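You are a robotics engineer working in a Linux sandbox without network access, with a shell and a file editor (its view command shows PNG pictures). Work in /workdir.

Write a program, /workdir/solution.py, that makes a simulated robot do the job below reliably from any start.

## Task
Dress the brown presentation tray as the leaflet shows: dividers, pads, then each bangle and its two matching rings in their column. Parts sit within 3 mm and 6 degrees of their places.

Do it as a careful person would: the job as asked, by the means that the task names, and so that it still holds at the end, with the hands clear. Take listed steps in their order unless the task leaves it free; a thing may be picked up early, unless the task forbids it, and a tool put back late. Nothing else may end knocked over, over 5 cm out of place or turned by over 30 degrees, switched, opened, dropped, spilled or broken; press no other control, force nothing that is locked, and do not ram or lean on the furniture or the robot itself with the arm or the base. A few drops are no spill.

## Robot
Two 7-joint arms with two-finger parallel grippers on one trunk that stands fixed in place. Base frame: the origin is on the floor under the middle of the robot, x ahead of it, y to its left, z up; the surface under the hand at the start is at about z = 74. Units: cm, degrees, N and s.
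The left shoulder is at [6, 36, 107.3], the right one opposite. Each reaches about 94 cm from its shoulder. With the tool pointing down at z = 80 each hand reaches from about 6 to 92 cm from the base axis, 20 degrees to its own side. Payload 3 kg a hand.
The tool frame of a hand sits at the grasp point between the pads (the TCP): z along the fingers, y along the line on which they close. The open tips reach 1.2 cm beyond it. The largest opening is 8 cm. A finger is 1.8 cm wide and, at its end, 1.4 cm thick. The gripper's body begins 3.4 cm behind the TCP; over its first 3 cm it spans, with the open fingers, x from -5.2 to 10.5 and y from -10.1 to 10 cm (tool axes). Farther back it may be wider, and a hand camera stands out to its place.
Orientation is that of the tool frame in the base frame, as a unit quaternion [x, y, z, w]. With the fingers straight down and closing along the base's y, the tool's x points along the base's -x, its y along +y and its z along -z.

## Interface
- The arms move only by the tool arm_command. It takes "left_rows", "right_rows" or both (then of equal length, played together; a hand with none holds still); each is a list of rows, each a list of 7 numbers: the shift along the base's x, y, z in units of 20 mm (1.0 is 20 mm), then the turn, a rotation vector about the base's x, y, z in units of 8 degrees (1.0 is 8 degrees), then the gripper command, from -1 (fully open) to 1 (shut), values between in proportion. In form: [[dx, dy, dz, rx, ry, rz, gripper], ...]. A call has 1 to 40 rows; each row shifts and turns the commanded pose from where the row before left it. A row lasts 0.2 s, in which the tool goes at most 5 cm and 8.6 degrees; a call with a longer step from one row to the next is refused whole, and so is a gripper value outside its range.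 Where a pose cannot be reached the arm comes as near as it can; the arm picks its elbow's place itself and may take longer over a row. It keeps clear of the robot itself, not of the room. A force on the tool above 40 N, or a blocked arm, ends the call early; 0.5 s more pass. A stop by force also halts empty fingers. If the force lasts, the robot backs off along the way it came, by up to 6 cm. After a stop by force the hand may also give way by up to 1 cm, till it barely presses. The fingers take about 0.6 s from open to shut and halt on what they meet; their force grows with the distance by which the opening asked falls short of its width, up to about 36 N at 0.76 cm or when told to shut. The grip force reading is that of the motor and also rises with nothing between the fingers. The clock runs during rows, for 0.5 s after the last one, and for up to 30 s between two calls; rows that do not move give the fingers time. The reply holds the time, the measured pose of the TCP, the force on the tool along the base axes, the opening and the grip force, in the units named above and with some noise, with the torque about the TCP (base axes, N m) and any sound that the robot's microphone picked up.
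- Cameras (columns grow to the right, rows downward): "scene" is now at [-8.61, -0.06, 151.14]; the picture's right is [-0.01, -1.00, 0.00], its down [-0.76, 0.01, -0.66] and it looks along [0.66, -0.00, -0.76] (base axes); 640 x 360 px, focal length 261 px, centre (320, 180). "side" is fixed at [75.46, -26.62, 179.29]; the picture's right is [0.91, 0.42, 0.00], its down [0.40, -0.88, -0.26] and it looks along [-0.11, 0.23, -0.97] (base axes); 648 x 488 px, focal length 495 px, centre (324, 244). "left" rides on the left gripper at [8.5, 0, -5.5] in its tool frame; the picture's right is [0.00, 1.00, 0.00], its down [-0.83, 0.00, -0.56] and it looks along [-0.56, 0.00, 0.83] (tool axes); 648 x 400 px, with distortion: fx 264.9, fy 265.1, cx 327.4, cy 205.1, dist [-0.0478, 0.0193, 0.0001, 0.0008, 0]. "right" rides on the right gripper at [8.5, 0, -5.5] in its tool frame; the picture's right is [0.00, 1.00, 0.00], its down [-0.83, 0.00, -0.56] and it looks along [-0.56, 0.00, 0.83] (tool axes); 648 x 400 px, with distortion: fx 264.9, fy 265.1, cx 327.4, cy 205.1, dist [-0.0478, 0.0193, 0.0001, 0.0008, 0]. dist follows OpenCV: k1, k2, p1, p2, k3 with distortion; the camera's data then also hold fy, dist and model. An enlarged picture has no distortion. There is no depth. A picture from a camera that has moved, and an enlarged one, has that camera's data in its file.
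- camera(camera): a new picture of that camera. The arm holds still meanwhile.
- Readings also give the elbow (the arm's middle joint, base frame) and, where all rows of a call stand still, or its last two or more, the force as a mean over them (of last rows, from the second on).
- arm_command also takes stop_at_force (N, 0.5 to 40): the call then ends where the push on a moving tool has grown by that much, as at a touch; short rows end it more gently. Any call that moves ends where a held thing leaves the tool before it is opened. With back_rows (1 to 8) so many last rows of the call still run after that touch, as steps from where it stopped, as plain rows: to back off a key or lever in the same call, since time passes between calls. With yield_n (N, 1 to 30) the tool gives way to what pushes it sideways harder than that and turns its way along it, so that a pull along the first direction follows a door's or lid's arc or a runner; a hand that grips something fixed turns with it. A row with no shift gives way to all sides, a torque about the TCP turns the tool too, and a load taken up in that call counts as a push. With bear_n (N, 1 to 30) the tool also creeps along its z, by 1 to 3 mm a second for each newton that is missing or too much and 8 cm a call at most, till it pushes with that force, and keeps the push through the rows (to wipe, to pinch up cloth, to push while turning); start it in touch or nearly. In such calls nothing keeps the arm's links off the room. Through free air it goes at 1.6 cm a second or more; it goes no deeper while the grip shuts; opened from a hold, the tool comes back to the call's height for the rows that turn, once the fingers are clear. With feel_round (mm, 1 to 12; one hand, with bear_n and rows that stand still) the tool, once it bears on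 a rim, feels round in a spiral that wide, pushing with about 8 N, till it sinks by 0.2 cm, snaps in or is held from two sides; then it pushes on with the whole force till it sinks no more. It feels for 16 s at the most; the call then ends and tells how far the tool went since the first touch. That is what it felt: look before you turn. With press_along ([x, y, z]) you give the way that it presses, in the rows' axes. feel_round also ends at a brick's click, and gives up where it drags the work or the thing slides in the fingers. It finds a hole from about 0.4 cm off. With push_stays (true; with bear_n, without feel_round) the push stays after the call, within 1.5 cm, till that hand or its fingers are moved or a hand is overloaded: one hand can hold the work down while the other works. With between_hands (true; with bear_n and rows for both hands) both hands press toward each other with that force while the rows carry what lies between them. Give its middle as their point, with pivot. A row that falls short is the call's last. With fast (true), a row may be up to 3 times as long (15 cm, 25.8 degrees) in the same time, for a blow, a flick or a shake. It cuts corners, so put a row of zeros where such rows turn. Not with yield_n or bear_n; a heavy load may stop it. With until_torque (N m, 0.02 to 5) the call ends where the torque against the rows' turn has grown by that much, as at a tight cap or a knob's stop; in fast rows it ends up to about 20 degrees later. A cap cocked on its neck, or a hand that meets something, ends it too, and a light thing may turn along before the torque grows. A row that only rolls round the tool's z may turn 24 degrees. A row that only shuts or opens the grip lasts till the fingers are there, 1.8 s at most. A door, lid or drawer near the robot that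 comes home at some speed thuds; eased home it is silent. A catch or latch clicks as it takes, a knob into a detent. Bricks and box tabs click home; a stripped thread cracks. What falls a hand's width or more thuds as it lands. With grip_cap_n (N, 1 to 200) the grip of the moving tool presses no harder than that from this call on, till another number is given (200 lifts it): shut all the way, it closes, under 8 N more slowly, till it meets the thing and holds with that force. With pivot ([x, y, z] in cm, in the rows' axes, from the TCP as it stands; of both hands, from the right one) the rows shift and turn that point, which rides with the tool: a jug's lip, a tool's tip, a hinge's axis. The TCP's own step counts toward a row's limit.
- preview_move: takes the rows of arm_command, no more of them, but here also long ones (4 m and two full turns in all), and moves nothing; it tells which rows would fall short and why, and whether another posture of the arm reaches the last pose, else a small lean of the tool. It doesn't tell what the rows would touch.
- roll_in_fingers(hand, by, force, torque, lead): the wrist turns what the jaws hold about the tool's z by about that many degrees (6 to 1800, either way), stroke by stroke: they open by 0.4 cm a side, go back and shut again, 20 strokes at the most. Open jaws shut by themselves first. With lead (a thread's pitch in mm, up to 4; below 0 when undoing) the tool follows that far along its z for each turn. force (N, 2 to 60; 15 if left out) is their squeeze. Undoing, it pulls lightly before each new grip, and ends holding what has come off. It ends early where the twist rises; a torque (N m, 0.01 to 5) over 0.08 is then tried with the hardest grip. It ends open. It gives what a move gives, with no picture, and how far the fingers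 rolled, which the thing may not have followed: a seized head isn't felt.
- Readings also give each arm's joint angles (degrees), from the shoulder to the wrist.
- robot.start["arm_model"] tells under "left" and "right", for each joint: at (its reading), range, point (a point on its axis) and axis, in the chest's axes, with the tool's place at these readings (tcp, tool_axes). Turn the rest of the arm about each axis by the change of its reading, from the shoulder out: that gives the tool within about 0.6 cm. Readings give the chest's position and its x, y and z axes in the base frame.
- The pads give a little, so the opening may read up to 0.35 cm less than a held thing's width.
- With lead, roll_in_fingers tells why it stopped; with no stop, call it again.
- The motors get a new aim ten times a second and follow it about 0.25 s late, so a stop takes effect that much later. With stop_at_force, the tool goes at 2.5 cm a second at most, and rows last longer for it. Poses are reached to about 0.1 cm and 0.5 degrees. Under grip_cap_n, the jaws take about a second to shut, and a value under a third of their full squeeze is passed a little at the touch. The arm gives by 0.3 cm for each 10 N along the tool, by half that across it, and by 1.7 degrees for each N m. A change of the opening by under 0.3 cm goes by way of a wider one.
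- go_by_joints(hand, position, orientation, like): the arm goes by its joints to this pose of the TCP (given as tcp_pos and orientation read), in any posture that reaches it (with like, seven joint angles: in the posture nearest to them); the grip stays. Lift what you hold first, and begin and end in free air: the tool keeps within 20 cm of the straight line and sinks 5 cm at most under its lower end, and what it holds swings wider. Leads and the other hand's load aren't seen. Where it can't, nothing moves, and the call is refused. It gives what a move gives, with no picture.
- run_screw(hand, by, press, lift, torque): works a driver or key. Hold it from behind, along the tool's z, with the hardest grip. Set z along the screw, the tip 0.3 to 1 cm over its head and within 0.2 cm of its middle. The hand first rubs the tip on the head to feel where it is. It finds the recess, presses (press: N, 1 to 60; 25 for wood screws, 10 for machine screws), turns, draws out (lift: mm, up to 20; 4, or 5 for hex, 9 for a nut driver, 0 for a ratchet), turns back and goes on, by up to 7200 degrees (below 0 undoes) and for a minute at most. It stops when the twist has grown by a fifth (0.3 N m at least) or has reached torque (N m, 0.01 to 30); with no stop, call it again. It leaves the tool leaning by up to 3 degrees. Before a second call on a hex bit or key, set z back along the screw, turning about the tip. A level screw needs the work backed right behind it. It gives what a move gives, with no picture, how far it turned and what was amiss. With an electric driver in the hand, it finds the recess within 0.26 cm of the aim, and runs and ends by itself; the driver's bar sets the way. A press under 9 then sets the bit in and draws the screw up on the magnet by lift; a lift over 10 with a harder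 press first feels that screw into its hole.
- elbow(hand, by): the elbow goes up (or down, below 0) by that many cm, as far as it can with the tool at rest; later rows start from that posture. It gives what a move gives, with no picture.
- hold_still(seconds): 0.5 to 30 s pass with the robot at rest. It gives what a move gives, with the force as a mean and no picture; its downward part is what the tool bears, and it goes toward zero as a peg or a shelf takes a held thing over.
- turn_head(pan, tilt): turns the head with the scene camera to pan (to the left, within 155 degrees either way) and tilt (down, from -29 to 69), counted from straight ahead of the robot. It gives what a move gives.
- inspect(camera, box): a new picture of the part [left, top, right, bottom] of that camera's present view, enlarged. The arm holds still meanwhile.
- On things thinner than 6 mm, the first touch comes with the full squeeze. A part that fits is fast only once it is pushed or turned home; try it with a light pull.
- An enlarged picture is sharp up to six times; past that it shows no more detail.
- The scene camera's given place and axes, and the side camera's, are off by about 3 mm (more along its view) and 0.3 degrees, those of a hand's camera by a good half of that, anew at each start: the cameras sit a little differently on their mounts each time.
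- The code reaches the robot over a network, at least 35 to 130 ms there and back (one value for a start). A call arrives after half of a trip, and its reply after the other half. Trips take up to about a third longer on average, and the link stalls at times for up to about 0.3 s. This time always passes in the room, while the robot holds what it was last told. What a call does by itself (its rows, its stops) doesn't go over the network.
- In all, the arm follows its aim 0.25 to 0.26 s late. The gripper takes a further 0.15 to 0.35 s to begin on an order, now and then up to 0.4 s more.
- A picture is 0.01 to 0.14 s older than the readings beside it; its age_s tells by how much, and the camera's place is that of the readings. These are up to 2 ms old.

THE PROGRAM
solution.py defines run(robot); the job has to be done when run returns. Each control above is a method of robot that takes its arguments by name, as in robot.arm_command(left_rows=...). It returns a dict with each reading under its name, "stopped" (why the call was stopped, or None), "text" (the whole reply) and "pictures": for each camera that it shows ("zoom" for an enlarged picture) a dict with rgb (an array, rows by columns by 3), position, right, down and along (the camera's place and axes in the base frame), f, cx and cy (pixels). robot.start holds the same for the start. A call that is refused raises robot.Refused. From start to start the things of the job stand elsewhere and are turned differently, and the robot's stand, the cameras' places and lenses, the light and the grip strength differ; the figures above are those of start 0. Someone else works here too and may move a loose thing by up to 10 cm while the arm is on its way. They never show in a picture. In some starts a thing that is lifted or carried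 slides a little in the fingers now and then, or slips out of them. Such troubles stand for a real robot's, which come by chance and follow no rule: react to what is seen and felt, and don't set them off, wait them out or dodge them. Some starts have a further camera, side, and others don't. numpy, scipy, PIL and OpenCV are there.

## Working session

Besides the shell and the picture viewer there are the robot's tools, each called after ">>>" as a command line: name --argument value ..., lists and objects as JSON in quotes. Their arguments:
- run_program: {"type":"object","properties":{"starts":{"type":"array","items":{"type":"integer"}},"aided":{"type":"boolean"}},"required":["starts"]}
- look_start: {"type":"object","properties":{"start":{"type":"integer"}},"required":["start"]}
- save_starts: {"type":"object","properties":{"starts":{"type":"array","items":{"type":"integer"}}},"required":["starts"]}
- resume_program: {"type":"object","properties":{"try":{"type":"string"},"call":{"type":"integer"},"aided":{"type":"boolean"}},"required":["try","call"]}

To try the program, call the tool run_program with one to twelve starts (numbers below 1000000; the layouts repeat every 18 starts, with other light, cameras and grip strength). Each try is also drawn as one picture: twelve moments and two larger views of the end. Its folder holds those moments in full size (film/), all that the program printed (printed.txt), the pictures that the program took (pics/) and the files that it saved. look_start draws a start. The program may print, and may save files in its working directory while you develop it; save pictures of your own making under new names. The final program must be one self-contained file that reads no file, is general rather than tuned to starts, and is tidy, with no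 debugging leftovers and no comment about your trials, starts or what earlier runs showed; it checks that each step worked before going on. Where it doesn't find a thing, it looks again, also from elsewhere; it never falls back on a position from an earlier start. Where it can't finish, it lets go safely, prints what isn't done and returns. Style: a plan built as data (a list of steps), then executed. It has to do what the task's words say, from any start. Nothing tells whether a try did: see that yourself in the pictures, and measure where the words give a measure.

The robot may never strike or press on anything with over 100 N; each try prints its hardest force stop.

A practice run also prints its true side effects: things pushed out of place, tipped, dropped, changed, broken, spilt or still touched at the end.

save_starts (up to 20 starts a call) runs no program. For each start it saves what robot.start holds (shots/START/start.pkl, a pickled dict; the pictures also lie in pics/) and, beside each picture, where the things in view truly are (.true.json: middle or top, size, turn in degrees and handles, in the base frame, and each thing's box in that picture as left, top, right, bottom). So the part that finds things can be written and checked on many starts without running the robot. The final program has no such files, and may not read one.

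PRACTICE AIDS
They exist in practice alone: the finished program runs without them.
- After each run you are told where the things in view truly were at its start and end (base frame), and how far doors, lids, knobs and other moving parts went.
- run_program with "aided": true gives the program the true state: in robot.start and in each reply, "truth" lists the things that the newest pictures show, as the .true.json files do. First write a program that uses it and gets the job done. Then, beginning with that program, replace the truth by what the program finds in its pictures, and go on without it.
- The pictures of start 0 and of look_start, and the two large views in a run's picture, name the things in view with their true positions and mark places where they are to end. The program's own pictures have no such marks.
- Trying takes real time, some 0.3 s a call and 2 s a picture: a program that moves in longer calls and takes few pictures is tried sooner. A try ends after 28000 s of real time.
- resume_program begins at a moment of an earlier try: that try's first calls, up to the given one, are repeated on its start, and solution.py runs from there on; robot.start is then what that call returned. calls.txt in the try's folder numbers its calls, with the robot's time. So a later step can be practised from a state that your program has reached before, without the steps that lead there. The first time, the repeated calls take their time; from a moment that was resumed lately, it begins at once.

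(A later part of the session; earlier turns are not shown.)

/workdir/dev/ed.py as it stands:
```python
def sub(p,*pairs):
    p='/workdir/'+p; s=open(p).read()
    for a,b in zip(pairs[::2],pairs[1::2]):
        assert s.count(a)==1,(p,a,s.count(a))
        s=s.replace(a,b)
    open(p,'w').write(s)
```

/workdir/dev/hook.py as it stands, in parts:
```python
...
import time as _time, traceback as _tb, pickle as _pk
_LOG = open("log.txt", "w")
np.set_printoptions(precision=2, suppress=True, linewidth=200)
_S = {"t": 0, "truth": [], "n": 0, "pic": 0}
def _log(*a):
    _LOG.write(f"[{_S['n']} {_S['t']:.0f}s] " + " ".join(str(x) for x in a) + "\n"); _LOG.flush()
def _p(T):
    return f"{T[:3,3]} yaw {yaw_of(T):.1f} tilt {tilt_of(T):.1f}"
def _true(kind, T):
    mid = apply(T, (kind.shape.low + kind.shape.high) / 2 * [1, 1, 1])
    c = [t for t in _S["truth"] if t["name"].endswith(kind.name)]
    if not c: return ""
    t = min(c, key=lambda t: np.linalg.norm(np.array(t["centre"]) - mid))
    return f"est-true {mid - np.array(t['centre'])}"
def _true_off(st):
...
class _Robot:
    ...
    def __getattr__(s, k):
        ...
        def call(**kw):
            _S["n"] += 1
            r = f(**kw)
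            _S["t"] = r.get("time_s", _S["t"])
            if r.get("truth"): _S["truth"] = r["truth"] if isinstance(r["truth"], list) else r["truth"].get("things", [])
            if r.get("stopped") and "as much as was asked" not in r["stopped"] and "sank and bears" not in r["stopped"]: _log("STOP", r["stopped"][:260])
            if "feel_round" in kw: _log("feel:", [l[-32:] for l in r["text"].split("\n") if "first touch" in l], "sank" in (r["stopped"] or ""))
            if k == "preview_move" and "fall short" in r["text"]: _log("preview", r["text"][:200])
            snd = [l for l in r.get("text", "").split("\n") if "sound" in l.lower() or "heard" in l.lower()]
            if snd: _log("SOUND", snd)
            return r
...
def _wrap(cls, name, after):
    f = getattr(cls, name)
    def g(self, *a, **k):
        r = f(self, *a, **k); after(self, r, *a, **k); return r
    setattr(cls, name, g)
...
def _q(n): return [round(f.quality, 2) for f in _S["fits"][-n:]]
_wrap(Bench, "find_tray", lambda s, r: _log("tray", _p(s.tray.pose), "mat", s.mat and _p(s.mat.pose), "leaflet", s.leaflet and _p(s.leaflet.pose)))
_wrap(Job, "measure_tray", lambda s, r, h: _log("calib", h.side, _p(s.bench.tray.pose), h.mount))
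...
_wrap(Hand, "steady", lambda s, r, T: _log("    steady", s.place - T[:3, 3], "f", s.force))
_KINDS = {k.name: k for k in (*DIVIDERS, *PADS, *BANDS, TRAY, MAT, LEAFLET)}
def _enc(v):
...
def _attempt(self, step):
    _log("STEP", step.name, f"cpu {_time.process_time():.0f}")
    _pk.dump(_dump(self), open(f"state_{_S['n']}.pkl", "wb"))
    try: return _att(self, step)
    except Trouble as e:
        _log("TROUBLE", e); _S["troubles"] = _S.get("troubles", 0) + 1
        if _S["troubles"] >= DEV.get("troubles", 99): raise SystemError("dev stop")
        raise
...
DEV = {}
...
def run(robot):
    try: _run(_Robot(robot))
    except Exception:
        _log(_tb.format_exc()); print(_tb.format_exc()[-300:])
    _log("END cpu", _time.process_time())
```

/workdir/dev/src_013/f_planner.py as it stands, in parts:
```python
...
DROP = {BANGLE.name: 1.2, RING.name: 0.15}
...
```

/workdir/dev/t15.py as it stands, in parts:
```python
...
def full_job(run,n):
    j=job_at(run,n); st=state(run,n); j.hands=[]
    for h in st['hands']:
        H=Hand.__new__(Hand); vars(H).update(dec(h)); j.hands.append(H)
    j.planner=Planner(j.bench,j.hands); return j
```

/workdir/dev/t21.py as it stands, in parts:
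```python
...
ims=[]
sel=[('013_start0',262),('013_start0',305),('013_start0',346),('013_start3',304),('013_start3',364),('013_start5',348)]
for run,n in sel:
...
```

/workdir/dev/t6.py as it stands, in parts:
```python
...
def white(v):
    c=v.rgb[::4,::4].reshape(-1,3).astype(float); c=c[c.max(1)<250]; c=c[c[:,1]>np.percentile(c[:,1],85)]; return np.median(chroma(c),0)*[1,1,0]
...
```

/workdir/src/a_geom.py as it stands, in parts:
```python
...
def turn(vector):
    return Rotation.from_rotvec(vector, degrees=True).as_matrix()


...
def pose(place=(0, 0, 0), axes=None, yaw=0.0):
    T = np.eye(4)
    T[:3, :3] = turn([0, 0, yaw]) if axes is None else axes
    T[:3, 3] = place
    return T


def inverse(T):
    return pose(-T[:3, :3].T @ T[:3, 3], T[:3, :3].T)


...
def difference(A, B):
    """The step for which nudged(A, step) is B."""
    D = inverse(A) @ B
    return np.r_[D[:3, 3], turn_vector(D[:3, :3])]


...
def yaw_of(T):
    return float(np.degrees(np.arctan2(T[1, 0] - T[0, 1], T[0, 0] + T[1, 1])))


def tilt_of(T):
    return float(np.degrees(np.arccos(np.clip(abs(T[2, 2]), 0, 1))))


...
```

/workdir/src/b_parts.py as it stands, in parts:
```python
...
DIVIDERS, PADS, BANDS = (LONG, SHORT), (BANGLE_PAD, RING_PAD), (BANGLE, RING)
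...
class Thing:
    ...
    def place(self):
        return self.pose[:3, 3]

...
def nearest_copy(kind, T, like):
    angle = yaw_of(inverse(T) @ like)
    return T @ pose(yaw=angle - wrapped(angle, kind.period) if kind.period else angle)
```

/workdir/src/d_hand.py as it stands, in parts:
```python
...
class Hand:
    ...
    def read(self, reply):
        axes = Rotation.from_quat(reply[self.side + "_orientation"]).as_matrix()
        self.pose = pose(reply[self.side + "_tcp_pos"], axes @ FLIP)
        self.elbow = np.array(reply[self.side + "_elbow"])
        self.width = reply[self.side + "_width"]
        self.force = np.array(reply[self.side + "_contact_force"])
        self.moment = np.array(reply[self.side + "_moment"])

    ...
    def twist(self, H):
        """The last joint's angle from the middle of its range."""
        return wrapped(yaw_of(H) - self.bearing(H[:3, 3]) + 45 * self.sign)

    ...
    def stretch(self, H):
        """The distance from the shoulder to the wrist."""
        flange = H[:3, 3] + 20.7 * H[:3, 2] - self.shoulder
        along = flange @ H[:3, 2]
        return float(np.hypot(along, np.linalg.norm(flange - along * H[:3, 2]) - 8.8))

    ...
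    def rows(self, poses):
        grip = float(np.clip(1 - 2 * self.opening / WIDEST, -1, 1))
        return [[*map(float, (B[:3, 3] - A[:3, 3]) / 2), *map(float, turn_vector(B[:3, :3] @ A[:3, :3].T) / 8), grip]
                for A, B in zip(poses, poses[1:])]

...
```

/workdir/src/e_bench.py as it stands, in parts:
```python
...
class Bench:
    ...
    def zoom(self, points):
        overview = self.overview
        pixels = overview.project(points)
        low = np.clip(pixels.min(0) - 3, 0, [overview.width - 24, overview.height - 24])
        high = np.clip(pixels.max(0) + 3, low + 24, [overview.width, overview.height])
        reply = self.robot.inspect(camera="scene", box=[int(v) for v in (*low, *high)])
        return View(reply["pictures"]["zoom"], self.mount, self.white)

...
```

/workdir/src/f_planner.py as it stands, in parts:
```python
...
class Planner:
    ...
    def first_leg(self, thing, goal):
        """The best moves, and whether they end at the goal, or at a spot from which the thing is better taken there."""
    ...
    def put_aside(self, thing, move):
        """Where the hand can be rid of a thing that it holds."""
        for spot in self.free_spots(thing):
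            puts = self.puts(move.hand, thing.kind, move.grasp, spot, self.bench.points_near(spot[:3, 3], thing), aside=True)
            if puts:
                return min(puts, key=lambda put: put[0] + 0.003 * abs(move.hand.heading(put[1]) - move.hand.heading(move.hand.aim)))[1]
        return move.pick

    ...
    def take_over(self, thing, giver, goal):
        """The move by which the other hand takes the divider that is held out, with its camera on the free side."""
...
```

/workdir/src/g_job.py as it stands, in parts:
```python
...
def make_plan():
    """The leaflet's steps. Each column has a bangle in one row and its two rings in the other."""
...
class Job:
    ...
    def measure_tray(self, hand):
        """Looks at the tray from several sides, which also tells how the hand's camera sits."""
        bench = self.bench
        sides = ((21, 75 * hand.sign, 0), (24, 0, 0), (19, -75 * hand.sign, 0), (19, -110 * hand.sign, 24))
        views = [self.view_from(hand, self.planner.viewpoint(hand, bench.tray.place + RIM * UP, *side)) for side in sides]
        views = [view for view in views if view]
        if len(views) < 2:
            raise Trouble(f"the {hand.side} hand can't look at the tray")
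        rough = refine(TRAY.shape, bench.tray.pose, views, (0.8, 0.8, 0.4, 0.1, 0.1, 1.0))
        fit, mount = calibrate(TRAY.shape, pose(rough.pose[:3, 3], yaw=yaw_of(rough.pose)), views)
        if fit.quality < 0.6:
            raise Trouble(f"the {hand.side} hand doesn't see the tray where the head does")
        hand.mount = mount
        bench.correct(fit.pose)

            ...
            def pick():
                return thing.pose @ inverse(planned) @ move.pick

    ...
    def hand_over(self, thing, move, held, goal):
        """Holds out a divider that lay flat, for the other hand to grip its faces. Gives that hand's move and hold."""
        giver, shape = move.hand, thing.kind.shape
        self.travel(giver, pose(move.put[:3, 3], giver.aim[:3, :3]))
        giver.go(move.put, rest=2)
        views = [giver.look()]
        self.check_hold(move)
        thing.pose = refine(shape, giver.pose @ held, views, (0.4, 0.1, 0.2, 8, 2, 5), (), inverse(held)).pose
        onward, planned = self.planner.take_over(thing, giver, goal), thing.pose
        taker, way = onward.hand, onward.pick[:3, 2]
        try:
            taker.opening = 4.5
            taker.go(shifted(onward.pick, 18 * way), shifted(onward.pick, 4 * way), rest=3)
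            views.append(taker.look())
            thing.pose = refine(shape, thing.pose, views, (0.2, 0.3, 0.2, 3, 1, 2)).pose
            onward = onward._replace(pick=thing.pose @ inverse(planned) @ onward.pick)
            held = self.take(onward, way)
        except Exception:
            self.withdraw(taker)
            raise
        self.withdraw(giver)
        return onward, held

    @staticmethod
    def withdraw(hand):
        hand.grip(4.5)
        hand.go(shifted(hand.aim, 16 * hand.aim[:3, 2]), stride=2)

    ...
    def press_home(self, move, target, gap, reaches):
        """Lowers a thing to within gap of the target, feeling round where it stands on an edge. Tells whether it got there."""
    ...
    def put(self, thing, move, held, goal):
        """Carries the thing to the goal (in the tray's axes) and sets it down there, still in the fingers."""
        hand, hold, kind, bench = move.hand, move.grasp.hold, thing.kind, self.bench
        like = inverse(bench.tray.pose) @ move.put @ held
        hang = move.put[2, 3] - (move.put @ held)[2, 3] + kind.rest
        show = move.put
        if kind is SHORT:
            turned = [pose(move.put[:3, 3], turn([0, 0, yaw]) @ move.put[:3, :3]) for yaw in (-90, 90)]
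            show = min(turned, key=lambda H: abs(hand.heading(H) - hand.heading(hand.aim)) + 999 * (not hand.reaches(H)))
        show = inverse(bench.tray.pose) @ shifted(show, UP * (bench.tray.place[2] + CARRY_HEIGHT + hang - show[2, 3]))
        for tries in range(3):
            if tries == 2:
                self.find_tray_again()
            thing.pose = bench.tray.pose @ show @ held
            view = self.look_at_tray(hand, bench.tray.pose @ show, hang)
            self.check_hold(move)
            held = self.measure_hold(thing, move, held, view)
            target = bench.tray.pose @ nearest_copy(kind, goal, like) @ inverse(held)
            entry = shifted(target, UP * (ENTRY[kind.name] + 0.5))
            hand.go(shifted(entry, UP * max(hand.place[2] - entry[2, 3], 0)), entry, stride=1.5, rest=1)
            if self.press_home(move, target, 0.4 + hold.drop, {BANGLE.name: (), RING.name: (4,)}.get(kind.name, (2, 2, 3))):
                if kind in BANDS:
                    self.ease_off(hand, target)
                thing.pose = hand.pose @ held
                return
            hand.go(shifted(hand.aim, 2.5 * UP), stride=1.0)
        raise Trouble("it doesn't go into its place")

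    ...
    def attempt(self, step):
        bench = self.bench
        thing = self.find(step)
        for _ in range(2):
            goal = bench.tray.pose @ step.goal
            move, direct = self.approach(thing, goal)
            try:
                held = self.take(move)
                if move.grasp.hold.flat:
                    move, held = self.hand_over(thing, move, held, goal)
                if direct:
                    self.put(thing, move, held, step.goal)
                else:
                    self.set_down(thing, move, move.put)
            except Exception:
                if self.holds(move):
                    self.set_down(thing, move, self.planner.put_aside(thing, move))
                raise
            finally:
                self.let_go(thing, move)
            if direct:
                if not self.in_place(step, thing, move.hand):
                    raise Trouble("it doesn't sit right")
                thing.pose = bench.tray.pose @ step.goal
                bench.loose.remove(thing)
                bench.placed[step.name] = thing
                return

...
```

```bash
cd /workdir/dev && python - <<'E'
from ed import sub
sub('src/g_job.py','''        self.withdraw(giver)
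        return onward, held
''','''        return onward, held
''','''                    move, held = self.hand_over(thing, move, held, goal)
''','''                    giver = move.hand
                    move, held = self.hand_over(thing, move, held, goal)
                    self.withdraw(giver)
''','''if self.press_home(move, target, 0.4 + hold.drop,''','''if self.press_home(move, target, 0.4 + 1.1 * hold.drop,''','fit.quality < 0.6:','fit.quality < 0.5:')
s=open('hook.py').read()
a=s.index('_wrap(Bench, "find_tray"'); b=s.index('_KINDS = ')
s=s[:a]+'''_calibrate = calibrate
def calibrate(*a):
    r = _calibrate(*a); _log("calib", _p(r[0].pose), f"q {r[0].quality:.2f}", r[1]); return r
_wrap(Bench, "find_furniture", lambda s, r: _log("tray", _p(s.tray.pose), "mat", s.mat and _p(s.mat.pose), "leaflet", s.leaflet and _p(s.leaflet.pose)))
_wrap(Job, "find_tray_again", lambda s, r: _log("AGAIN moved", r, _p(s.bench.tray.pose), _q(1)))
_wrap(Bench, "survey", lambda s, r, *a, **k: _log("survey", len(s.loose), "; ".join(f"{t.colour[0]}{t.kind.name[0]} {t.place[0]:.0f},{t.place[1]:.0f} {t.quality:.2f}" for t in s.loose if t.kind in a[0])))
_wrap(Job, "choose", lambda s, r, t, g: _log("  choose", r[0].hand.side, f"cost {r[0].cost:.1f}/{r[0].grasp.cost:.1f} pick", _p(r[0].pick), "put", _p(r[0].put), "" if r[1] else "RELAY", "FLAT" * r[0].grasp.hold.flat))
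_wrap(Job, "sight", lambda s, r, t, v: _log("  sight", f"{_p(t.pose)} q {t.quality:.2f} " + _true(t.kind, t.pose)))
_wrap(Job, "locate", lambda s, r, t, v: _log("  near", r, _p(t.pose), _q(2), _true(t.kind, t.pose)))
_wrap(Job, "measure_hold", lambda s, r, t, m, h, v: _log("  held", difference(h, r), "w", m.hand.width, _q(2), _true(t.kind, t.pose)))
_wrap(Job, "hand_over", lambda s, r, t, m, h, g: _log("  handed", _p(t.pose), _q(2), _true(t.kind, t.pose)))
_wrap(Job, "set_down", lambda s, r, t, m, H: _log("  aside", _p(t.pose)))
_wrap(Bench, "follow_tray", lambda s, r, v: _log("    tray", r, _p(s.tray.pose), _q(1), round(_S["fits"][-1].seen, 2)))
_wrap(Hand, "feel", lambda s, r, T, *a: _log("    feel", r, "off", s.place - T[:3, 3], "f", s.force))
_wrap(Job, "press_home", lambda s, r, m, T, *a: _log("  pressed", r, "off", m.hand.place - T[:3, 3], difference(T, m.hand.pose)[3:]))
_wrap(Job, "in_place", lambda s, r, st, t, h: _log("  in_place", st.name, r, difference(s.bench.tray.pose @ st.goal, nearest_copy(t.kind, t.pose, s.bench.tray.pose @ st.goal)), f"q {t.quality:.2f}", _true_off(st)))
_raise = Hand.raise_elbow
def _raise_elbow(s):
    n, e = _S["n"], s.elbow; _raise(s)
    if _S["n"] > n: _log("    elbow", s.side, e, s.elbow)
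Hand.raise_elbow = _raise_elbow
def _took(s, r, m, way=None):
    _log("  took w", m.hand.width, "err", difference(m.pick, m.hand.pose)[:3], "f", m.hand.force)
    rng = _S.setdefault("rng", np.random.default_rng(int(abs(m.hand.robot.start["left_contact_force"][0]) * 1000 + m.hand.white[0] * 1e5 + 1e6) + DEV.get("seed", 0)))
    drops = DEV.get("drop", lambda *a: 0)
    if way is None and rng.random() < drops(_S["step"], _S["tries"], _S.setdefault("variant", rng.random())):
        _S["drop"] = int(rng.integers(1, 9))
_wrap(Job, "take", _took)
_play = Hand.play
def _play2(s, poses, **o):
    k = _S.pop("drop", None)
    if k is None: return _play(s, poses, **o)
    poses = poses[:k + 3]; k = min(k, len(poses) - 1); rows = s.rows([s.aim] + poses)
    for row in rows[k:]: row[6] = max(1 - 2 * (s.width + 0.8) / 8, -1)
    s.read(s.robot.arm_command(**{s.side + "_rows": rows})); s.aim = s.pose; _play(s, [s.aim] * 2)
    _log("FORCED DROP row", k, poses[k][:3, 3]); s.width = 0.0
    return "forced drop"
Hand.play = _play2
'''+s[b:]
s=s.replace('''    _log("STEP", step.name, f"cpu {_time.process_time():.0f}")
''','''    _log("STEP", step.name, f"cpu {_time.process_time():.0f}")
    _S["tries"] = _S.get("tries", 0) + 1 if _S.get("step") == step.name else 0; _S["step"] = step.name
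    if DEV.get("stop", lambda *a: 0)(step.name, _S.get("variant", 0.5), _S["t"]): raise SystemError("dev stop")
''').replace('''    return f"est-true {mid - np.array(t['centre'])}"''','''    return f"est-true {mid - np.array(t['centre'])}" + (f" TILT {t['tilt']} z {t['centre'][2]}" if t.get("tilt", 0) > 3 else "")''')
s=s.replace('''            if r.get("truth"): _S["truth"] = r["truth"] if isinstance(r["truth"], list) else r["truth"].get("things", [])
''','''            if r.get("truth"):
                _S["truth"] = r["truth"] if isinstance(r["truth"], list) else r["truth"].get("things", [])
                if k == "camera": _S.setdefault("truths", {})[_S["n"]] = _S["truth"]
''').replace('''print(_tb.format_exc()[-300:])''','''print(_tb.format_exc()[-60:])''').replace('''    _log("END cpu"''','''    _pk.dump(_S.get("truths", {}), open("truths.pkl", "wb"))
    _log("END cpu"''').replace('''_LOG = open("log.txt", "w")
''','''_LOG = open("log.txt", "w")
_print = print
def print(*a):
    if "dressed" in a[0] or "Not done" in a[0] or "Error" in a[0]: _print(a[0][:100])
''')
open('hook.py','w').write(s)
E
python - <<'E'
from t15 import *
np.set_printoptions(precision=1)
def show(j,t,goal):
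    t0=time.time(); m,d=j.planner.first_leg(t,goal)
    print(t.kind.name,t.place,round(tilt_of(t.pose)),'->',len(m),d,*( [m[0].hand.side,f'{m[0].cost:.1f}/{m[0].grasp.cost:.1f}',m[0].grasp.hold.flat,'pick',m[0].pick[:3,3],round(yaw_of(m[0].pick)),round(tilt_of(m[0].pick)),'put',m[0].put[:3,3],round(yaw_of(m[0].put)),round(tilt_of(m[0].put))] if m else []),f'{time.time()-t0:.1f}s')
    return m
plan={s.name:s for s in make_plan()}
j=full_job('013_start1',246); b=j.bench
for t in list(b.loose):
    st=[s for s in plan.values() if s.kind is t.kind and s.colour==t.colour][0]; show(j,t,b.tray.pose@st.goal)
j=full_job('013_start1',40); b=j.bench
for t in list(b.loose):
    if t.kind in DIVIDERS:
        st=[s for s in plan.values() if s.kind is t.kind][0]; show(j,t,b.tray.pose@st.goal)
j=full_job('013_start0',40); b=j.bench
for kind in DIVIDERS:
    t=[t for t in b.loose if t.kind is kind][0]; st=[s for s in plan.values() if s.kind is t.kind][0]; keep=t.pose
    for roll in (25,45,65,90):
        t.pose=pose([48,-10,74.15],turn([0,0,70])@turn([roll,0,0])); m=show(j,t,b.tray.pose@st.goal)
    print(j.planner.put_aside(t,m[0])[:3])
    g=m[0].hand; g.pose=m[0].put; t.pose=g.pose@inverse(m[0].grasp.frame); o=j.planner.take_over(t,g,b.tray.pose@st.goal)
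    print(o.hand.side,o.cost,o.pick[:3,3],yaw_of(o.pick),o.pick[:3,2],o.hand.twist(o.pick),g.twist(g.pose),o.hand.stretch(o.pick),g.stretch(g.pose)); t.pose=keep
for run,n in (('013_start0',376),('013_start3',400)):
    fs=sorted(glob.glob(f'/workdir/runs/{run}/pics/*zoom.png')); print(fs[-1])
E
```

```text
ring [ 66.1 -13.6  76.2] 14 -> 8 True left 8.3/2.6 False pick [ 65.6 -13.5  76.9] -15 30 put [81.5  6.4 77.9] -91 16 46.8s
bangle [84.4 42.5 75.6] 1 -> 8 False left 3.1/0.0 False pick [84.4 42.5 76.3] 0 1 put [56.6 -4.4 76.3] -16 0 11.1s
bangle [92.9 39.7 74.9] 10 -> 8 False left 17.3/4.0 False pick [92.5 39.7 75.5] 180 30 put [56.4 -4.5 76.2] -151 24 9.0s
ring [ 70.9 -18.5  76.1] 0 -> 8 False right 1.6/0.0 False pick [ 70.9 -18.5  76.4] 30 0 put [56.7  4.6 75.4] 29 0 32.1s
ring [ 65.9 -23.6  76.1] 0 -> 8 False right 1.6/1.0 False pick [ 65.9 -23.6  77. ] 30 0 put [56.7  4.6 75.4] 29 0 34.9s
ring [ 65.7 -18.5  76.1] 9 -> 8 True right 1.8/1.0 False pick [ 65.7 -18.3  77. ] 105 9 put [73.9 -1.2 77.9] 89 0 11.9s
ring [ 70.9 -13.5  76.1] 0 -> 8 False right 1.6/0.0 False pick [ 70.9 -13.5  76.4] 30 0 put [56.7  4.6 75.4] 29 0 49.3s
ring [ 70.5 -23.4  76. ] 0 -> 8 True right 1.7/1.0 False pick [ 70.5 -23.4  76.9] 60 0 put [73.9 -1.2 77.9] 89 0 3.5s
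short divider [ 81.  -22.5  74.8] 0 -> 8 True right 8.4/1.6 False pick [ 81.  -24.7  76.9] 90 16 put [75.3  8.8 77.6] 0 16 1.1s
short divider [ 84.2 -22.5  74.8] 1 -> 8 True right 9.9/1.6 False pick [ 84.1 -24.6  76.9] 90 16 put [75.3  8.8 77.6] 0 16 0.9s
long divider [ 87.5 -22.5  74.8] 4 -> 3 True right 27.0/5.4 False pick [ 87.3 -22.7  76.9] 91 25 put [77.4  4.8 77.6] 90 24 0.2s
long divider [ 48.  -10.   74.2] 25 -> 8 True right 10.2/8.5 False pick [ 48.6 -10.2  76.1] 70 7 put [67.4 -0.  77.5] 90 0 2.3s
long divider [ 48.  -10.   74.2] 45 -> 8 True right 13.9/10.2 True pick [ 45.1 -19.8  76.1] 70 15 put [60.2  0.6 99.2] 180 15 1.0s
long divider [ 48.  -10.   74.2] 65 -> 8 True right 11.4/7.8 True pick [ 45.4 -19.9  75.8] 70 10 put [60.2  0.3 99.1] 180 30 0.3s
long divider [ 48.  -10.   74.2] 90 -> 8 True right 4.5/2.0 True pick [ 45.7 -20.   75.2] 70 0 put [60.2  0.1 99. ] 180 45 0.5s
[[  0.   -1.   -0.   50.7]
 [  1.    0.    0.  -25.2]
 [  0.   -0.    1.   75. ]]
left 0.36439082296121145 [50.   1.5 98.8] -1.4033418597069752e-14 [0.  0.7 0.7] 83.11182693113938 101.34208278604757 40.08454611126869 50.033815174440484
short divider [ 48.  -10.   74.2] 25 -> 8 True right 8.4/6.7 False pick [ 48.  -12.1  76.1] 70 5 put [65.4  3.7 77.6] 0 0 3.4s
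short divider [ 48.  -10.   74.2] 45 -> 8 True right 13.9/10.2 True pick [ 46.3 -16.3  76.1] 70 15 put [56.5  0.6 99.2] 180 15 1.0s
short divider [ 48.  -10.   74.2] 65 -> 8 True right 11.5/7.8 True pick [ 46.7 -16.4  75.8] 70 10 put [56.5  0.3 99.1] 180 30 0.2s
short divider [ 48.  -10.   74.2] 90 -> 8 True right 4.5/2.0 True pick [ 47.  -16.5  75.2] 70 0 put [56.5  0.1 99. ] 180 45 0.3s
[[  0.   -1.   -0.   50.7]
 [  1.    0.    0.  -18.5]
 [  0.   -0.    1.   75. ]]
left 0.3934992281181587 [48.   1.5 98.8] -1.4033418597069752e-14 [0.  0.7 0.7] 84.41293865755182 99.4228845100024 38.30320510589452 46.6106181975517
/workdir/runs/013_start0/pics/110_zoom.png
/workdir/runs/013_start3/pics/300_zoom.png
```

```bash
cd /workdir && ls && wc -l src/*.py && cat dev/build.sh && cat dev/hook.py
```

```text
__pycache__
dev
pics
runs
shots
solution.py
src
start0
  212 src/a_geom.py
  102 src/b_parts.py
  315 src/c_vision.py
  165 src/d_hand.py
  170 src/e_bench.py
  171 src/f_planner.py
  427 src/g_job.py
 1562 total
#!/bin/bash
# build.sh [dev ["extra python"]]
cd /workdir
cat src/[a-y]_*.py > solution.py
if [ "$1" = dev ]; then python - "$2" <<'PY'
import sys
open('/workdir/solution.py','a').write(open('/workdir/dev/hook.py').read().replace('#EXTRA',sys.argv[1]))
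PY
fi
python -m py_compile solution.py && wc -l solution.py


# ---------------- DEV HOOK (not part of the final program)
import time as _time, traceback as _tb, pickle as _pk
_LOG = open("log.txt", "w")
_print = print
def print(*a):
    if "dressed" in a[0] or "Not done" in a[0] or "Error" in a[0]: _print(a[0][:100])
np.set_printoptions(precision=2, suppress=True, linewidth=200)
_S = {"t": 0, "truth": [], "n": 0, "pic": 0}
def _log(*a):
    _LOG.write(f"[{_S['n']} {_S['t']:.0f}s] " + " ".join(str(x) for x in a) + "\n"); _LOG.flush()
def _p(T):
    return f"{T[:3,3]} yaw {yaw_of(T):.1f} tilt {tilt_of(T):.1f}"
def _true(kind, T):
    mid = apply(T, (kind.shape.low + kind.shape.high) / 2 * [1, 1, 1])
    c = [t for t in _S["truth"] if t["name"].endswith(kind.name)]
    if not c: return ""
    t = min(c, key=lambda t: np.linalg.norm(np.array(t["centre"]) - mid))
    return f"est-true {mid - np.array(t['centre'])}" + (f" TILT {t['tilt']} z {t['centre'][2]}" if t.get("tilt", 0) > 3 else "")
def _true_off(st):
    d = [t for t in _S["truth"] if "divider" in t["name"] and abs(t["centre"][2] - 76.75) < 0.12]
    L, Sh = [t for t in d if "long" in t["name"]], sorted([t for t in d if "short" in t["name"]], key=lambda t: t["centre"][1])
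    if not L or len(Sh) < 2: return ""
    a, b = np.array(Sh[0]["centre"]), np.array(Sh[1]["centre"])
    T = pose([L[0]["centre"][0], (a[1] + b[1]) / 2, 75.5], yaw=np.mean([wrapped(t.get("yaw", 0), 90) for t in d]))
    mid = apply(T @ st.goal, (st.kind.shape.low + st.kind.shape.high) / 2)
    c = [np.array(t["centre"]) - mid for t in _S["truth"] if t["name"].endswith(st.kind.name)]
    return f"TRUE {min(c, key=np.linalg.norm)}" if c else ""
class _Robot:
    def __init__(s, r): s._r = r; s.start = r.start; s.Refused = r.Refused
    def __getattr__(s, k):
        f = getattr(s._r, k)
        def call(**kw):
            _S["n"] += 1
            r = f(**kw)
            _S["t"] = r.get("time_s", _S["t"])
            if r.get("truth"):
                _S["truth"] = r["truth"] if isinstance(r["truth"], list) else r["truth"].get("things", [])
                if k == "camera": _S.setdefault("truths", {})[_S["n"]] = _S["truth"]
            if r.get("stopped") and "as much as was asked" not in r["stopped"] and "sank and bears" not in r["stopped"]: _log("STOP", r["stopped"][:260])
            if "feel_round" in kw: _log("feel:", [l[-32:] for l in r["text"].split("\n") if "first touch" in l], "sank" in (r["stopped"] or ""))
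            if k == "preview_move" and "fall short" in r["text"]: _log("preview", r["text"][:200])
            snd = [l for l in r.get("text", "").split("\n") if "sound" in l.lower() or "heard" in l.lower()]
            if snd: _log("SOUND", snd)
            return r
        return call
def _wrap(cls, name, after):
    f = getattr(cls, name)
    def g(self, *a, **k):
        r = f(self, *a, **k); after(self, r, *a, **k); return r
    setattr(cls, name, g)
_refine = refine
def refine(shape, *a, **k):
    f = _refine(shape, *a, **k); _S.setdefault("fits", []).append(f); del _S["fits"][:-6]; return f
def _q(n): return [round(f.quality, 2) for f in _S["fits"][-n:]]
_calibrate = calibrate
def calibrate(*a):
    r = _calibrate(*a); _log("calib", _p(r[0].pose), f"q {r[0].quality:.2f}", r[1]); return r
_wrap(Bench, "find_furniture", lambda s, r: _log("tray", _p(s.tray.pose), "mat", s.mat and _p(s.mat.pose), "leaflet", s.leaflet and _p(s.leaflet.pose)))
_wrap(Job, "find_tray_again", lambda s, r: _log("AGAIN moved", r, _p(s.bench.tray.pose), _q(1)))
_wrap(Bench, "survey", lambda s, r, *a, **k: _log("survey", len(s.loose), "; ".join(f"{t.colour[0]}{t.kind.name[0]} {t.place[0]:.0f},{t.place[1]:.0f} {t.quality:.2f}" for t in s.loose if t.kind in a[0])))
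_wrap(Job, "choose", lambda s, r, t, g: _log("  choose", r[0].hand.side, f"cost {r[0].cost:.1f}/{r[0].grasp.cost:.1f} pick", _p(r[0].pick), "put", _p(r[0].put), "" if r[1] else "RELAY", "FLAT" * r[0].grasp.hold.flat))
_wrap(Job, "sight", lambda s, r, t, v: _log("  sight", f"{_p(t.pose)} q {t.quality:.2f} " + _true(t.kind, t.pose)))
_wrap(Job, "locate", lambda s, r, t, v: _log("  near", r, _p(t.pose), _q(2), _true(t.kind, t.pose)))
_wrap(Job, "measure_hold", lambda s, r, t, m, h, v: _log("  held", difference(h, r), "w", m.hand.width, _q(2), _true(t.kind, t.pose)))
_wrap(Job, "hand_over", lambda s, r, t, m, h, g: _log("  handed", _p(t.pose), _q(2), _true(t.kind, t.pose)))
_wrap(Job, "set_down", lambda s, r, t, m, H: _log("  aside", _p(t.pose)))
_wrap(Bench, "follow_tray", lambda s, r, v: _log("    tray", r, _p(s.tray.pose), _q(1), round(_S["fits"][-1].seen, 2)))
_wrap(Hand, "feel", lambda s, r, T, *a: _log("    feel", r, "off", s.place - T[:3, 3], "f", s.force))
_wrap(Job, "press_home", lambda s, r, m, T, *a: _log("  pressed", r, "off", m.hand.place - T[:3, 3], difference(T, m.hand.pose)[3:]))
_wrap(Job, "in_place", lambda s, r, st, t, h: _log("  in_place", st.name, r, difference(s.bench.tray.pose @ st.goal, nearest_copy(t.kind, t.pose, s.bench.tray.pose @ st.goal)), f"q {t.quality:.2f}", _true_off(st)))
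_raise = Hand.raise_elbow
def _raise_elbow(s):
    n, e = _S["n"], s.elbow; _raise(s)
    if _S["n"] > n: _log("    elbow", s.side, e, s.elbow)
Hand.raise_elbow = _raise_elbow
def _took(s, r, m, way=None):
    _log("  took w", m.hand.width, "err", difference(m.pick, m.hand.pose)[:3], "f", m.hand.force)
    rng = _S.setdefault("rng", np.random.default_rng(int(abs(m.hand.robot.start["left_contact_force"][0]) * 1000 + m.hand.white[0] * 1e5 + 1e6) + DEV.get("seed", 0)))
    drops = DEV.get("drop", lambda *a: 0)
    if way is None and rng.random() < drops(_S["step"], _S["tries"], _S.setdefault("variant", rng.random())):
        _S["drop"] = int(rng.integers(1, 9))
_wrap(Job, "take", _took)
_play = Hand.play
def _play2(s, poses, **o):
    k = _S.pop("drop", None)
    if k is None: return _play(s, poses, **o)
    poses = poses[:k + 3]; k = min(k, len(poses) - 1); rows = s.rows([s.aim] + poses)
    for row in rows[k:]: row[6] = max(1 - 2 * (s.width + 0.8) / 8, -1)
    s.read(s.robot.arm_command(**{s.side + "_rows": rows})); s.aim = s.pose; _play(s, [s.aim] * 2)
    _log("FORCED DROP row", k, poses[k][:3, 3]); s.width = 0.0
    return "forced drop"
Hand.play = _play2
_KINDS = {k.name: k for k in (*DIVIDERS, *PADS, *BANDS, TRAY, MAT, LEAFLET)}
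def _enc(v):
    if isinstance(v, Thing): return ("THING", v.kind.name, v.pose, v.colour, v.quality)
    if isinstance(v, list): return [_enc(x) for x in v]
    if isinstance(v, dict): return {k: _enc(x) for k, x in v.items() if k not in ("robot", "overview", "plan")}
    return v
def _dec(v):
    if isinstance(v, tuple) and len(v) and isinstance(v[0], str) and v[0] == "THING": return Thing(_KINDS[v[1]], *v[2:])
    if isinstance(v, list): return [_dec(x) for x in v]
    if isinstance(v, dict): return {k: _dec(x) for k, x in v.items()}
    return v
def _dump(job): return {"bench": _enc(vars(job.bench)), "hands": [_enc(vars(h)) for h in job.hands], "n": _S["n"]}
def _resume(code):
    import base64
    st = _pk.loads(base64.b64decode(code)); _S["n"] = st["n"]
    init = Job.__init__
    def _init(self, robot, plan):
        dummy = {"rgb": np.full((40, 40, 3), 128, np.uint8)}
        robot.start = dict(robot.start, pictures={"left": dummy, "right": dummy, "scene": dummy})
        init(self, robot, plan)
        vars(self.bench).update(_dec(st["bench"]))
        for h, v in zip(self.hands, st["hands"]): vars(h).update(_dec(v))
        self.bench.overview = View(robot.camera(camera="scene")["pictures"]["scene"], self.bench.mount, self.bench.white)
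    Job.__init__ = _init; Job.prepare = lambda self: None
_att = Job.attempt
def _attempt(self, step):
    _log("STEP", step.name, f"cpu {_time.process_time():.0f}")
    _S["tries"] = _S.get("tries", 0) + 1 if _S.get("step") == step.name else 0; _S["step"] = step.name
    if DEV.get("stop", lambda *a: 0)(step.name, _S.get("variant", 0.5), _S["t"]): raise SystemError("dev stop")
    _pk.dump(_dump(self), open(f"state_{_S['n']}.pkl", "wb"))
    try: return _att(self, step)
    except Trouble as e:
        _log("TROUBLE", e); _S["troubles"] = _S.get("troubles", 0) + 1
        if _S["troubles"] >= DEV.get("troubles", 99): raise SystemError("dev stop")
        raise
Job.attempt = _attempt
DEV = {}
#EXTRA
_run = run
def run(robot):
    try: _run(_Robot(robot))
    except Exception:
        _log(_tb.format_exc()); print(_tb.format_exc()[-60:])
    _pk.dump(_S.get("truths", {}), open("truths.pkl", "wb"))
    _log("END cpu", _time.process_time())
```

```bash
cd /workdir && cat src/f_planner.py
```

```text
# ------------------------------------------------------------------ how to take a thing and put it down

@dataclass
class Hold:
    """A way for the fingers to sit on a thing."""
    contact: np.ndarray                 # the middle between the fingers, with the hand's axes
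    depth: float                        # how far the tips reach past it
    width: float                        # of what is between the fingers
    wide: float                         # the opening before gripping
    slack: float                        # the opening after letting go
    drop: float = 0.0                   # how far over its place it is let go, for the fingers' sake
    lean: int = 32                      # how far the hand may lean about the line on which it closes
    rolls: tuple = ()                   # how far it may be rolled against the thing
    cost: float = 0.0
    flat: bool = False                  # of a divider that lies flat, and has to change hands


def divider_holds(kind, offset):
    """By its faces; or else by its edges near either end, with the camera beyond that end."""
    ends = [pose([s * (kind.shape.high[0] - 1.2), 0, DIVIDER_HEIGHT / 2], np.array([[-s, 0, 0], [0, 0, 1], [0, s, 0]])) for s in (-1, 1)]
    return [Hold(pose([offset, 0, 1.7]), 0.8, 0.3, 1.9, 1.3, rolls=(4, 8, 20, 32)),
            *[Hold(end, 0.1, DIVIDER_HEIGHT, 4.0, 4.0, lean=16, rolls=(15, 30), cost=2, flat=True) for end in ends]]


HOLDS = {LONG.name: divider_holds(LONG, 0.0),
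         SHORT.name: divider_holds(SHORT, -2.0),
         BANGLE_PAD.name: [Hold(pose([0, 0, 2.3], yaw=45), 0.6, 5.0, 7.0, 5.45, rolls=(10, 20))],
         RING_PAD.name: [Hold(pose([0, PEG_OFFSET, 2.3], yaw=yaw), 0.8, 1.5, 3.6, 2.4, rolls=(10, 20)) for yaw in (90, -90)],
         BANGLE.name: [Hold(pose(), 0.45, 6.6, 8.0, 7.3, drop=1.35, lean=64)],
         RING.name: [Hold(pose(), 0.9, 2.42, 3.8, 3.1, drop=0.7), Hold(pose(), 0.3, 2.42, 3.8, 3.1, drop=0.1, lean=64, cost=1)]}

# The hand in the thing's axes. frame: once it is gripped; taking: before that, for the thing rolls
# into line with the fingers; setting: to put it aside, on a level place
Grasp = namedtuple("Grasp", "cost hold frame taking setting wide")
Move = namedtuple("Move", "cost hand grasp pick put")


def grasps(kind):
    """All the ways to grip a kind of thing, plainest first."""
    found = []
    for hold in HOLDS[kind.name]:
        def hand_at(lean, roll=0):
            return hold.contact @ pose(axes=turn([roll, 0, 0]) @ turn([0, lean, 0])) @ pose([0, 0, TIPS - hold.depth])

        for lean, roll in itertools.product(range(-hold.lean, hold.lean + 1, 8), (0, *hold.rolls, *-np.array(hold.rolls))):
            cost = hold.cost + abs(lean) * (0.2 if kind is BANGLE_PAD else 0.1) + 1.5 * abs(roll) ** 0.5
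            if hold.flat:
                lying = pose(axes=turn([90, 0, 0]))
                found.append(Grasp(cost, hold, hand_at(lean, roll), hand_at(lean, roll), lying @ hand_at(lean), hold.wide))
            else:
                setting = hand_at(np.clip(lean, -24, 24) if kind in BANDS else lean)
                found.append(Grasp(cost, hold, hand_at(lean), hand_at(lean, roll), setting, hold.wide + abs(roll) / 25))
    return sorted(found, key=lambda grasp: grasp.cost)


class Planner:
    def __init__(self, bench, hands):
        self.bench, self.hands = bench, hands
        self.blocked = []

    def pose_cost(self, hand, H, opening, points):
        failed = sum(np.linalg.norm(H[:3, 3] - B[:3, 3]) < 2.5 and abs(wrapped(yaw_of(H) - yaw_of(B), 180)) < 25
                     for B in self.blocked)
        return (10 * self.bench.crowding(H, opening, points) + 3 * failed + 0.3 * max(hand.stretch(H) - 68, 0)
                + 8 * abs(H[2, 1]) + (hand.twist(H) / 150) ** 4 + 0.01 * abs(H[1, 3] - hand.shoulder[1]))

    def poses(self, hand, kind, T, frame, opening, points):
        """The hand's poses, each with its cost, that have this frame on a thing at T."""
        return [(self.pose_cost(hand, H, opening, points), H) for H in (copy @ frame for copy in copies(kind, T))
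                if hand.reaches(H) and abs(H[2, 1]) < 0.4]

    def puts(self, hand, kind, grasp, goal, points, aside=False):
        if aside:
            return self.poses(hand, kind, shifted(goal, UP * min(grasp.hold.drop, 0.7)), grasp.setting, grasp.hold.slack, points)
        if grasp.hold.flat:
            return [(0.0, self.meeting(hand) @ grasp.frame)]
        return self.poses(hand, kind, shifted(goal, UP * grasp.hold.drop), grasp.frame, grasp.hold.slack, points)

    def moves(self, thing, goal, aside=False):
        """The ways to bring the thing to the goal, best first."""
        here, there = (self.bench.points_near(T[:3, 3], thing) for T in (thing.pose, goal))
        moves = []
        for grasp, hand in itertools.product(grasps(thing.kind), self.hands):
            if len(moves) > 3 and grasp.cost > moves[3].cost:
                break
            picks = self.poses(hand, thing.kind, thing.pose, grasp.taking, grasp.wide, here)
            puts = self.puts(hand, thing.kind, grasp, goal, there, aside) if picks else []
            for (a, pick), (b, put) in itertools.product(picks, puts):
                turning = abs(hand.heading(pick) - hand.heading(put)) + abs(hand.heading(pick) - hand.heading(hand.aim)) / 2
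                moves.append(Move(grasp.cost + a + b + 0.003 * turning, hand, grasp, pick, put))
            moves = sorted(moves, key=lambda move: move.cost)[:8]
        return moves

    def free_spots(self, thing):
        """Level places with room all round, in front of the tray."""
        bench, spots = self.bench, []
        others = cKDTree(np.vstack([other.points for other in bench.things(thing) if other is not bench.mat])[:, :2])
        for place in bench.places((-33, -12), (-21, 21), 3, thing.kind.rest):
            T = pose(place, yaw=yaw_of(bench.tray.pose) + 90)
            room = apply(T, thing.kind.shape.corners + 1.5 * np.sign(thing.kind.shape.corners)) * [1, 1, 0]
            level = not bench.mat or len(set(bench.mat.holds(room + UP * (bench.table + MAT_THICKNESS / 2)))) == 1
            if level and others.query(apply(T, thing.kind.shape.skin)[:, :2])[0].min() > 4.5:
                spots.append(T)
        return sorted(spots, key=lambda T: np.linalg.norm(T[:3, 3] - bench.tray.place))

    def first_leg(self, thing, goal):
        """The best moves, and whether they end at the goal, or at a spot from which the thing is better taken there."""
        direct = self.moves(thing, goal)
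        if thing.kind in DIVIDERS or (direct and direct[0].cost < 4):
            return direct, True
        for spot in self.free_spots(thing)[:1]:
            start, first = thing.pose, self.moves(thing, spot, aside=True)
            thing.pose = spot
            second = self.moves(thing, goal)
            thing.pose = start
            if first and second and (not direct or first[0].cost + second[0].cost + 0.5 < direct[0].cost):
                return first, False
        return direct, True

    def put_aside(self, thing, move):
        """Where the hand can be rid of a thing that it holds."""
        for spot in self.free_spots(thing):
            puts = self.puts(move.hand, thing.kind, move.grasp, spot, self.bench.points_near(spot[:3, 3], thing), aside=True)
            if puts:
                return min(puts, key=lambda put: put[0] + 0.003 * abs(move.hand.heading(put[1]) - move.hand.heading(move.hand.aim)))[1]
        return move.pick

    def meeting(self, hand):
        """Where a hand holds out a divider that lay flat: with its top edge leaning toward the other hand."""
        middle = hand.shoulder + [44, -36 * hand.sign, -10]
        return pose(middle, turn([45 * hand.sign, 0, 0]) @ turn([0, 0, 90 - 90 * hand.sign]))

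    def take_over(self, thing, giver, goal):
        """The move by which the other hand takes the divider that is held out, with its camera on the free side."""
        hand, kind = self.hands[giver is self.hands[0]], thing.kind
        there, moves = self.bench.points_near(goal[:3, 3], thing), []
        for grasp in grasps(kind):
            if not grasp.hold.flat and np.allclose(grasp.frame, grasp.taking):
                pick = max((T @ grasp.frame for T in copies(kind, thing.pose)), key=lambda H: H[:3, 0] @ (giver.place - thing.place))
                moves += [Move(grasp.cost + cost, hand, grasp, pick, put) for cost, put in self.puts(hand, kind, grasp, goal, there)]
        if not moves:
            raise Trouble("the other hand can't bring it there")
        return min(moves, key=lambda move: move.cost)

    def viewpoint(self, hand, target, distance, yaw=0.0, least_lean=0):
        """A free pose from which the hand's camera looks at the target, or None."""
        bearing = hand.bearing(target)
        points = self.bench.points_near(target, radius=35)
        for lean, extra in itertools.product(range(least_lean, 50, 8), (0, -30, 30)):
            axes = turn([0, 0, bearing]) @ turn([0, -lean, 0]) @ turn([0, 0, yaw + extra])
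            H = pose(target - axes @ (CAMERA + distance * SIGHT), axes)
            if hand.reaches(H) and self.bench.crowding(H, WIDEST, points) < 0.3:
                return H
        return None

    def route(self, hand, target, height):
        """Waypoints to the target: up to the height, across, round the leaflet if need be, and down."""
        start, end = (shifted(H, UP * max(height - H[2, 3], 0)) for H in (hand.aim, target))
        points = self.bench.leaflet.points if self.bench.leaflet else np.zeros((0, 3))
        back = -12 * self.bench.tray.pose[:3, 0]
        routes = [[start, *before, *after, end] for before in ([], [shifted(start, back)]) for after in ([], [shifted(end, back)])]

        def cost(route):
            poses = [H for A, B in zip(route, route[1:]) for H in hand.path(A, B, 3)]
            return (max(self.bench.crowding(H, hand.opening, points) for H in poses) + 0.1 * len(route)
                    + max(max(hand.stretch(H) for H in poses) - FULL_STRETCH, 0))

        waypoints = [hand.aim] + min(routes, key=cost) + [target]
        return [B for A, B in zip(waypoints, waypoints[1:]) if not np.allclose(A, B, atol=0.02)] or [target]
```

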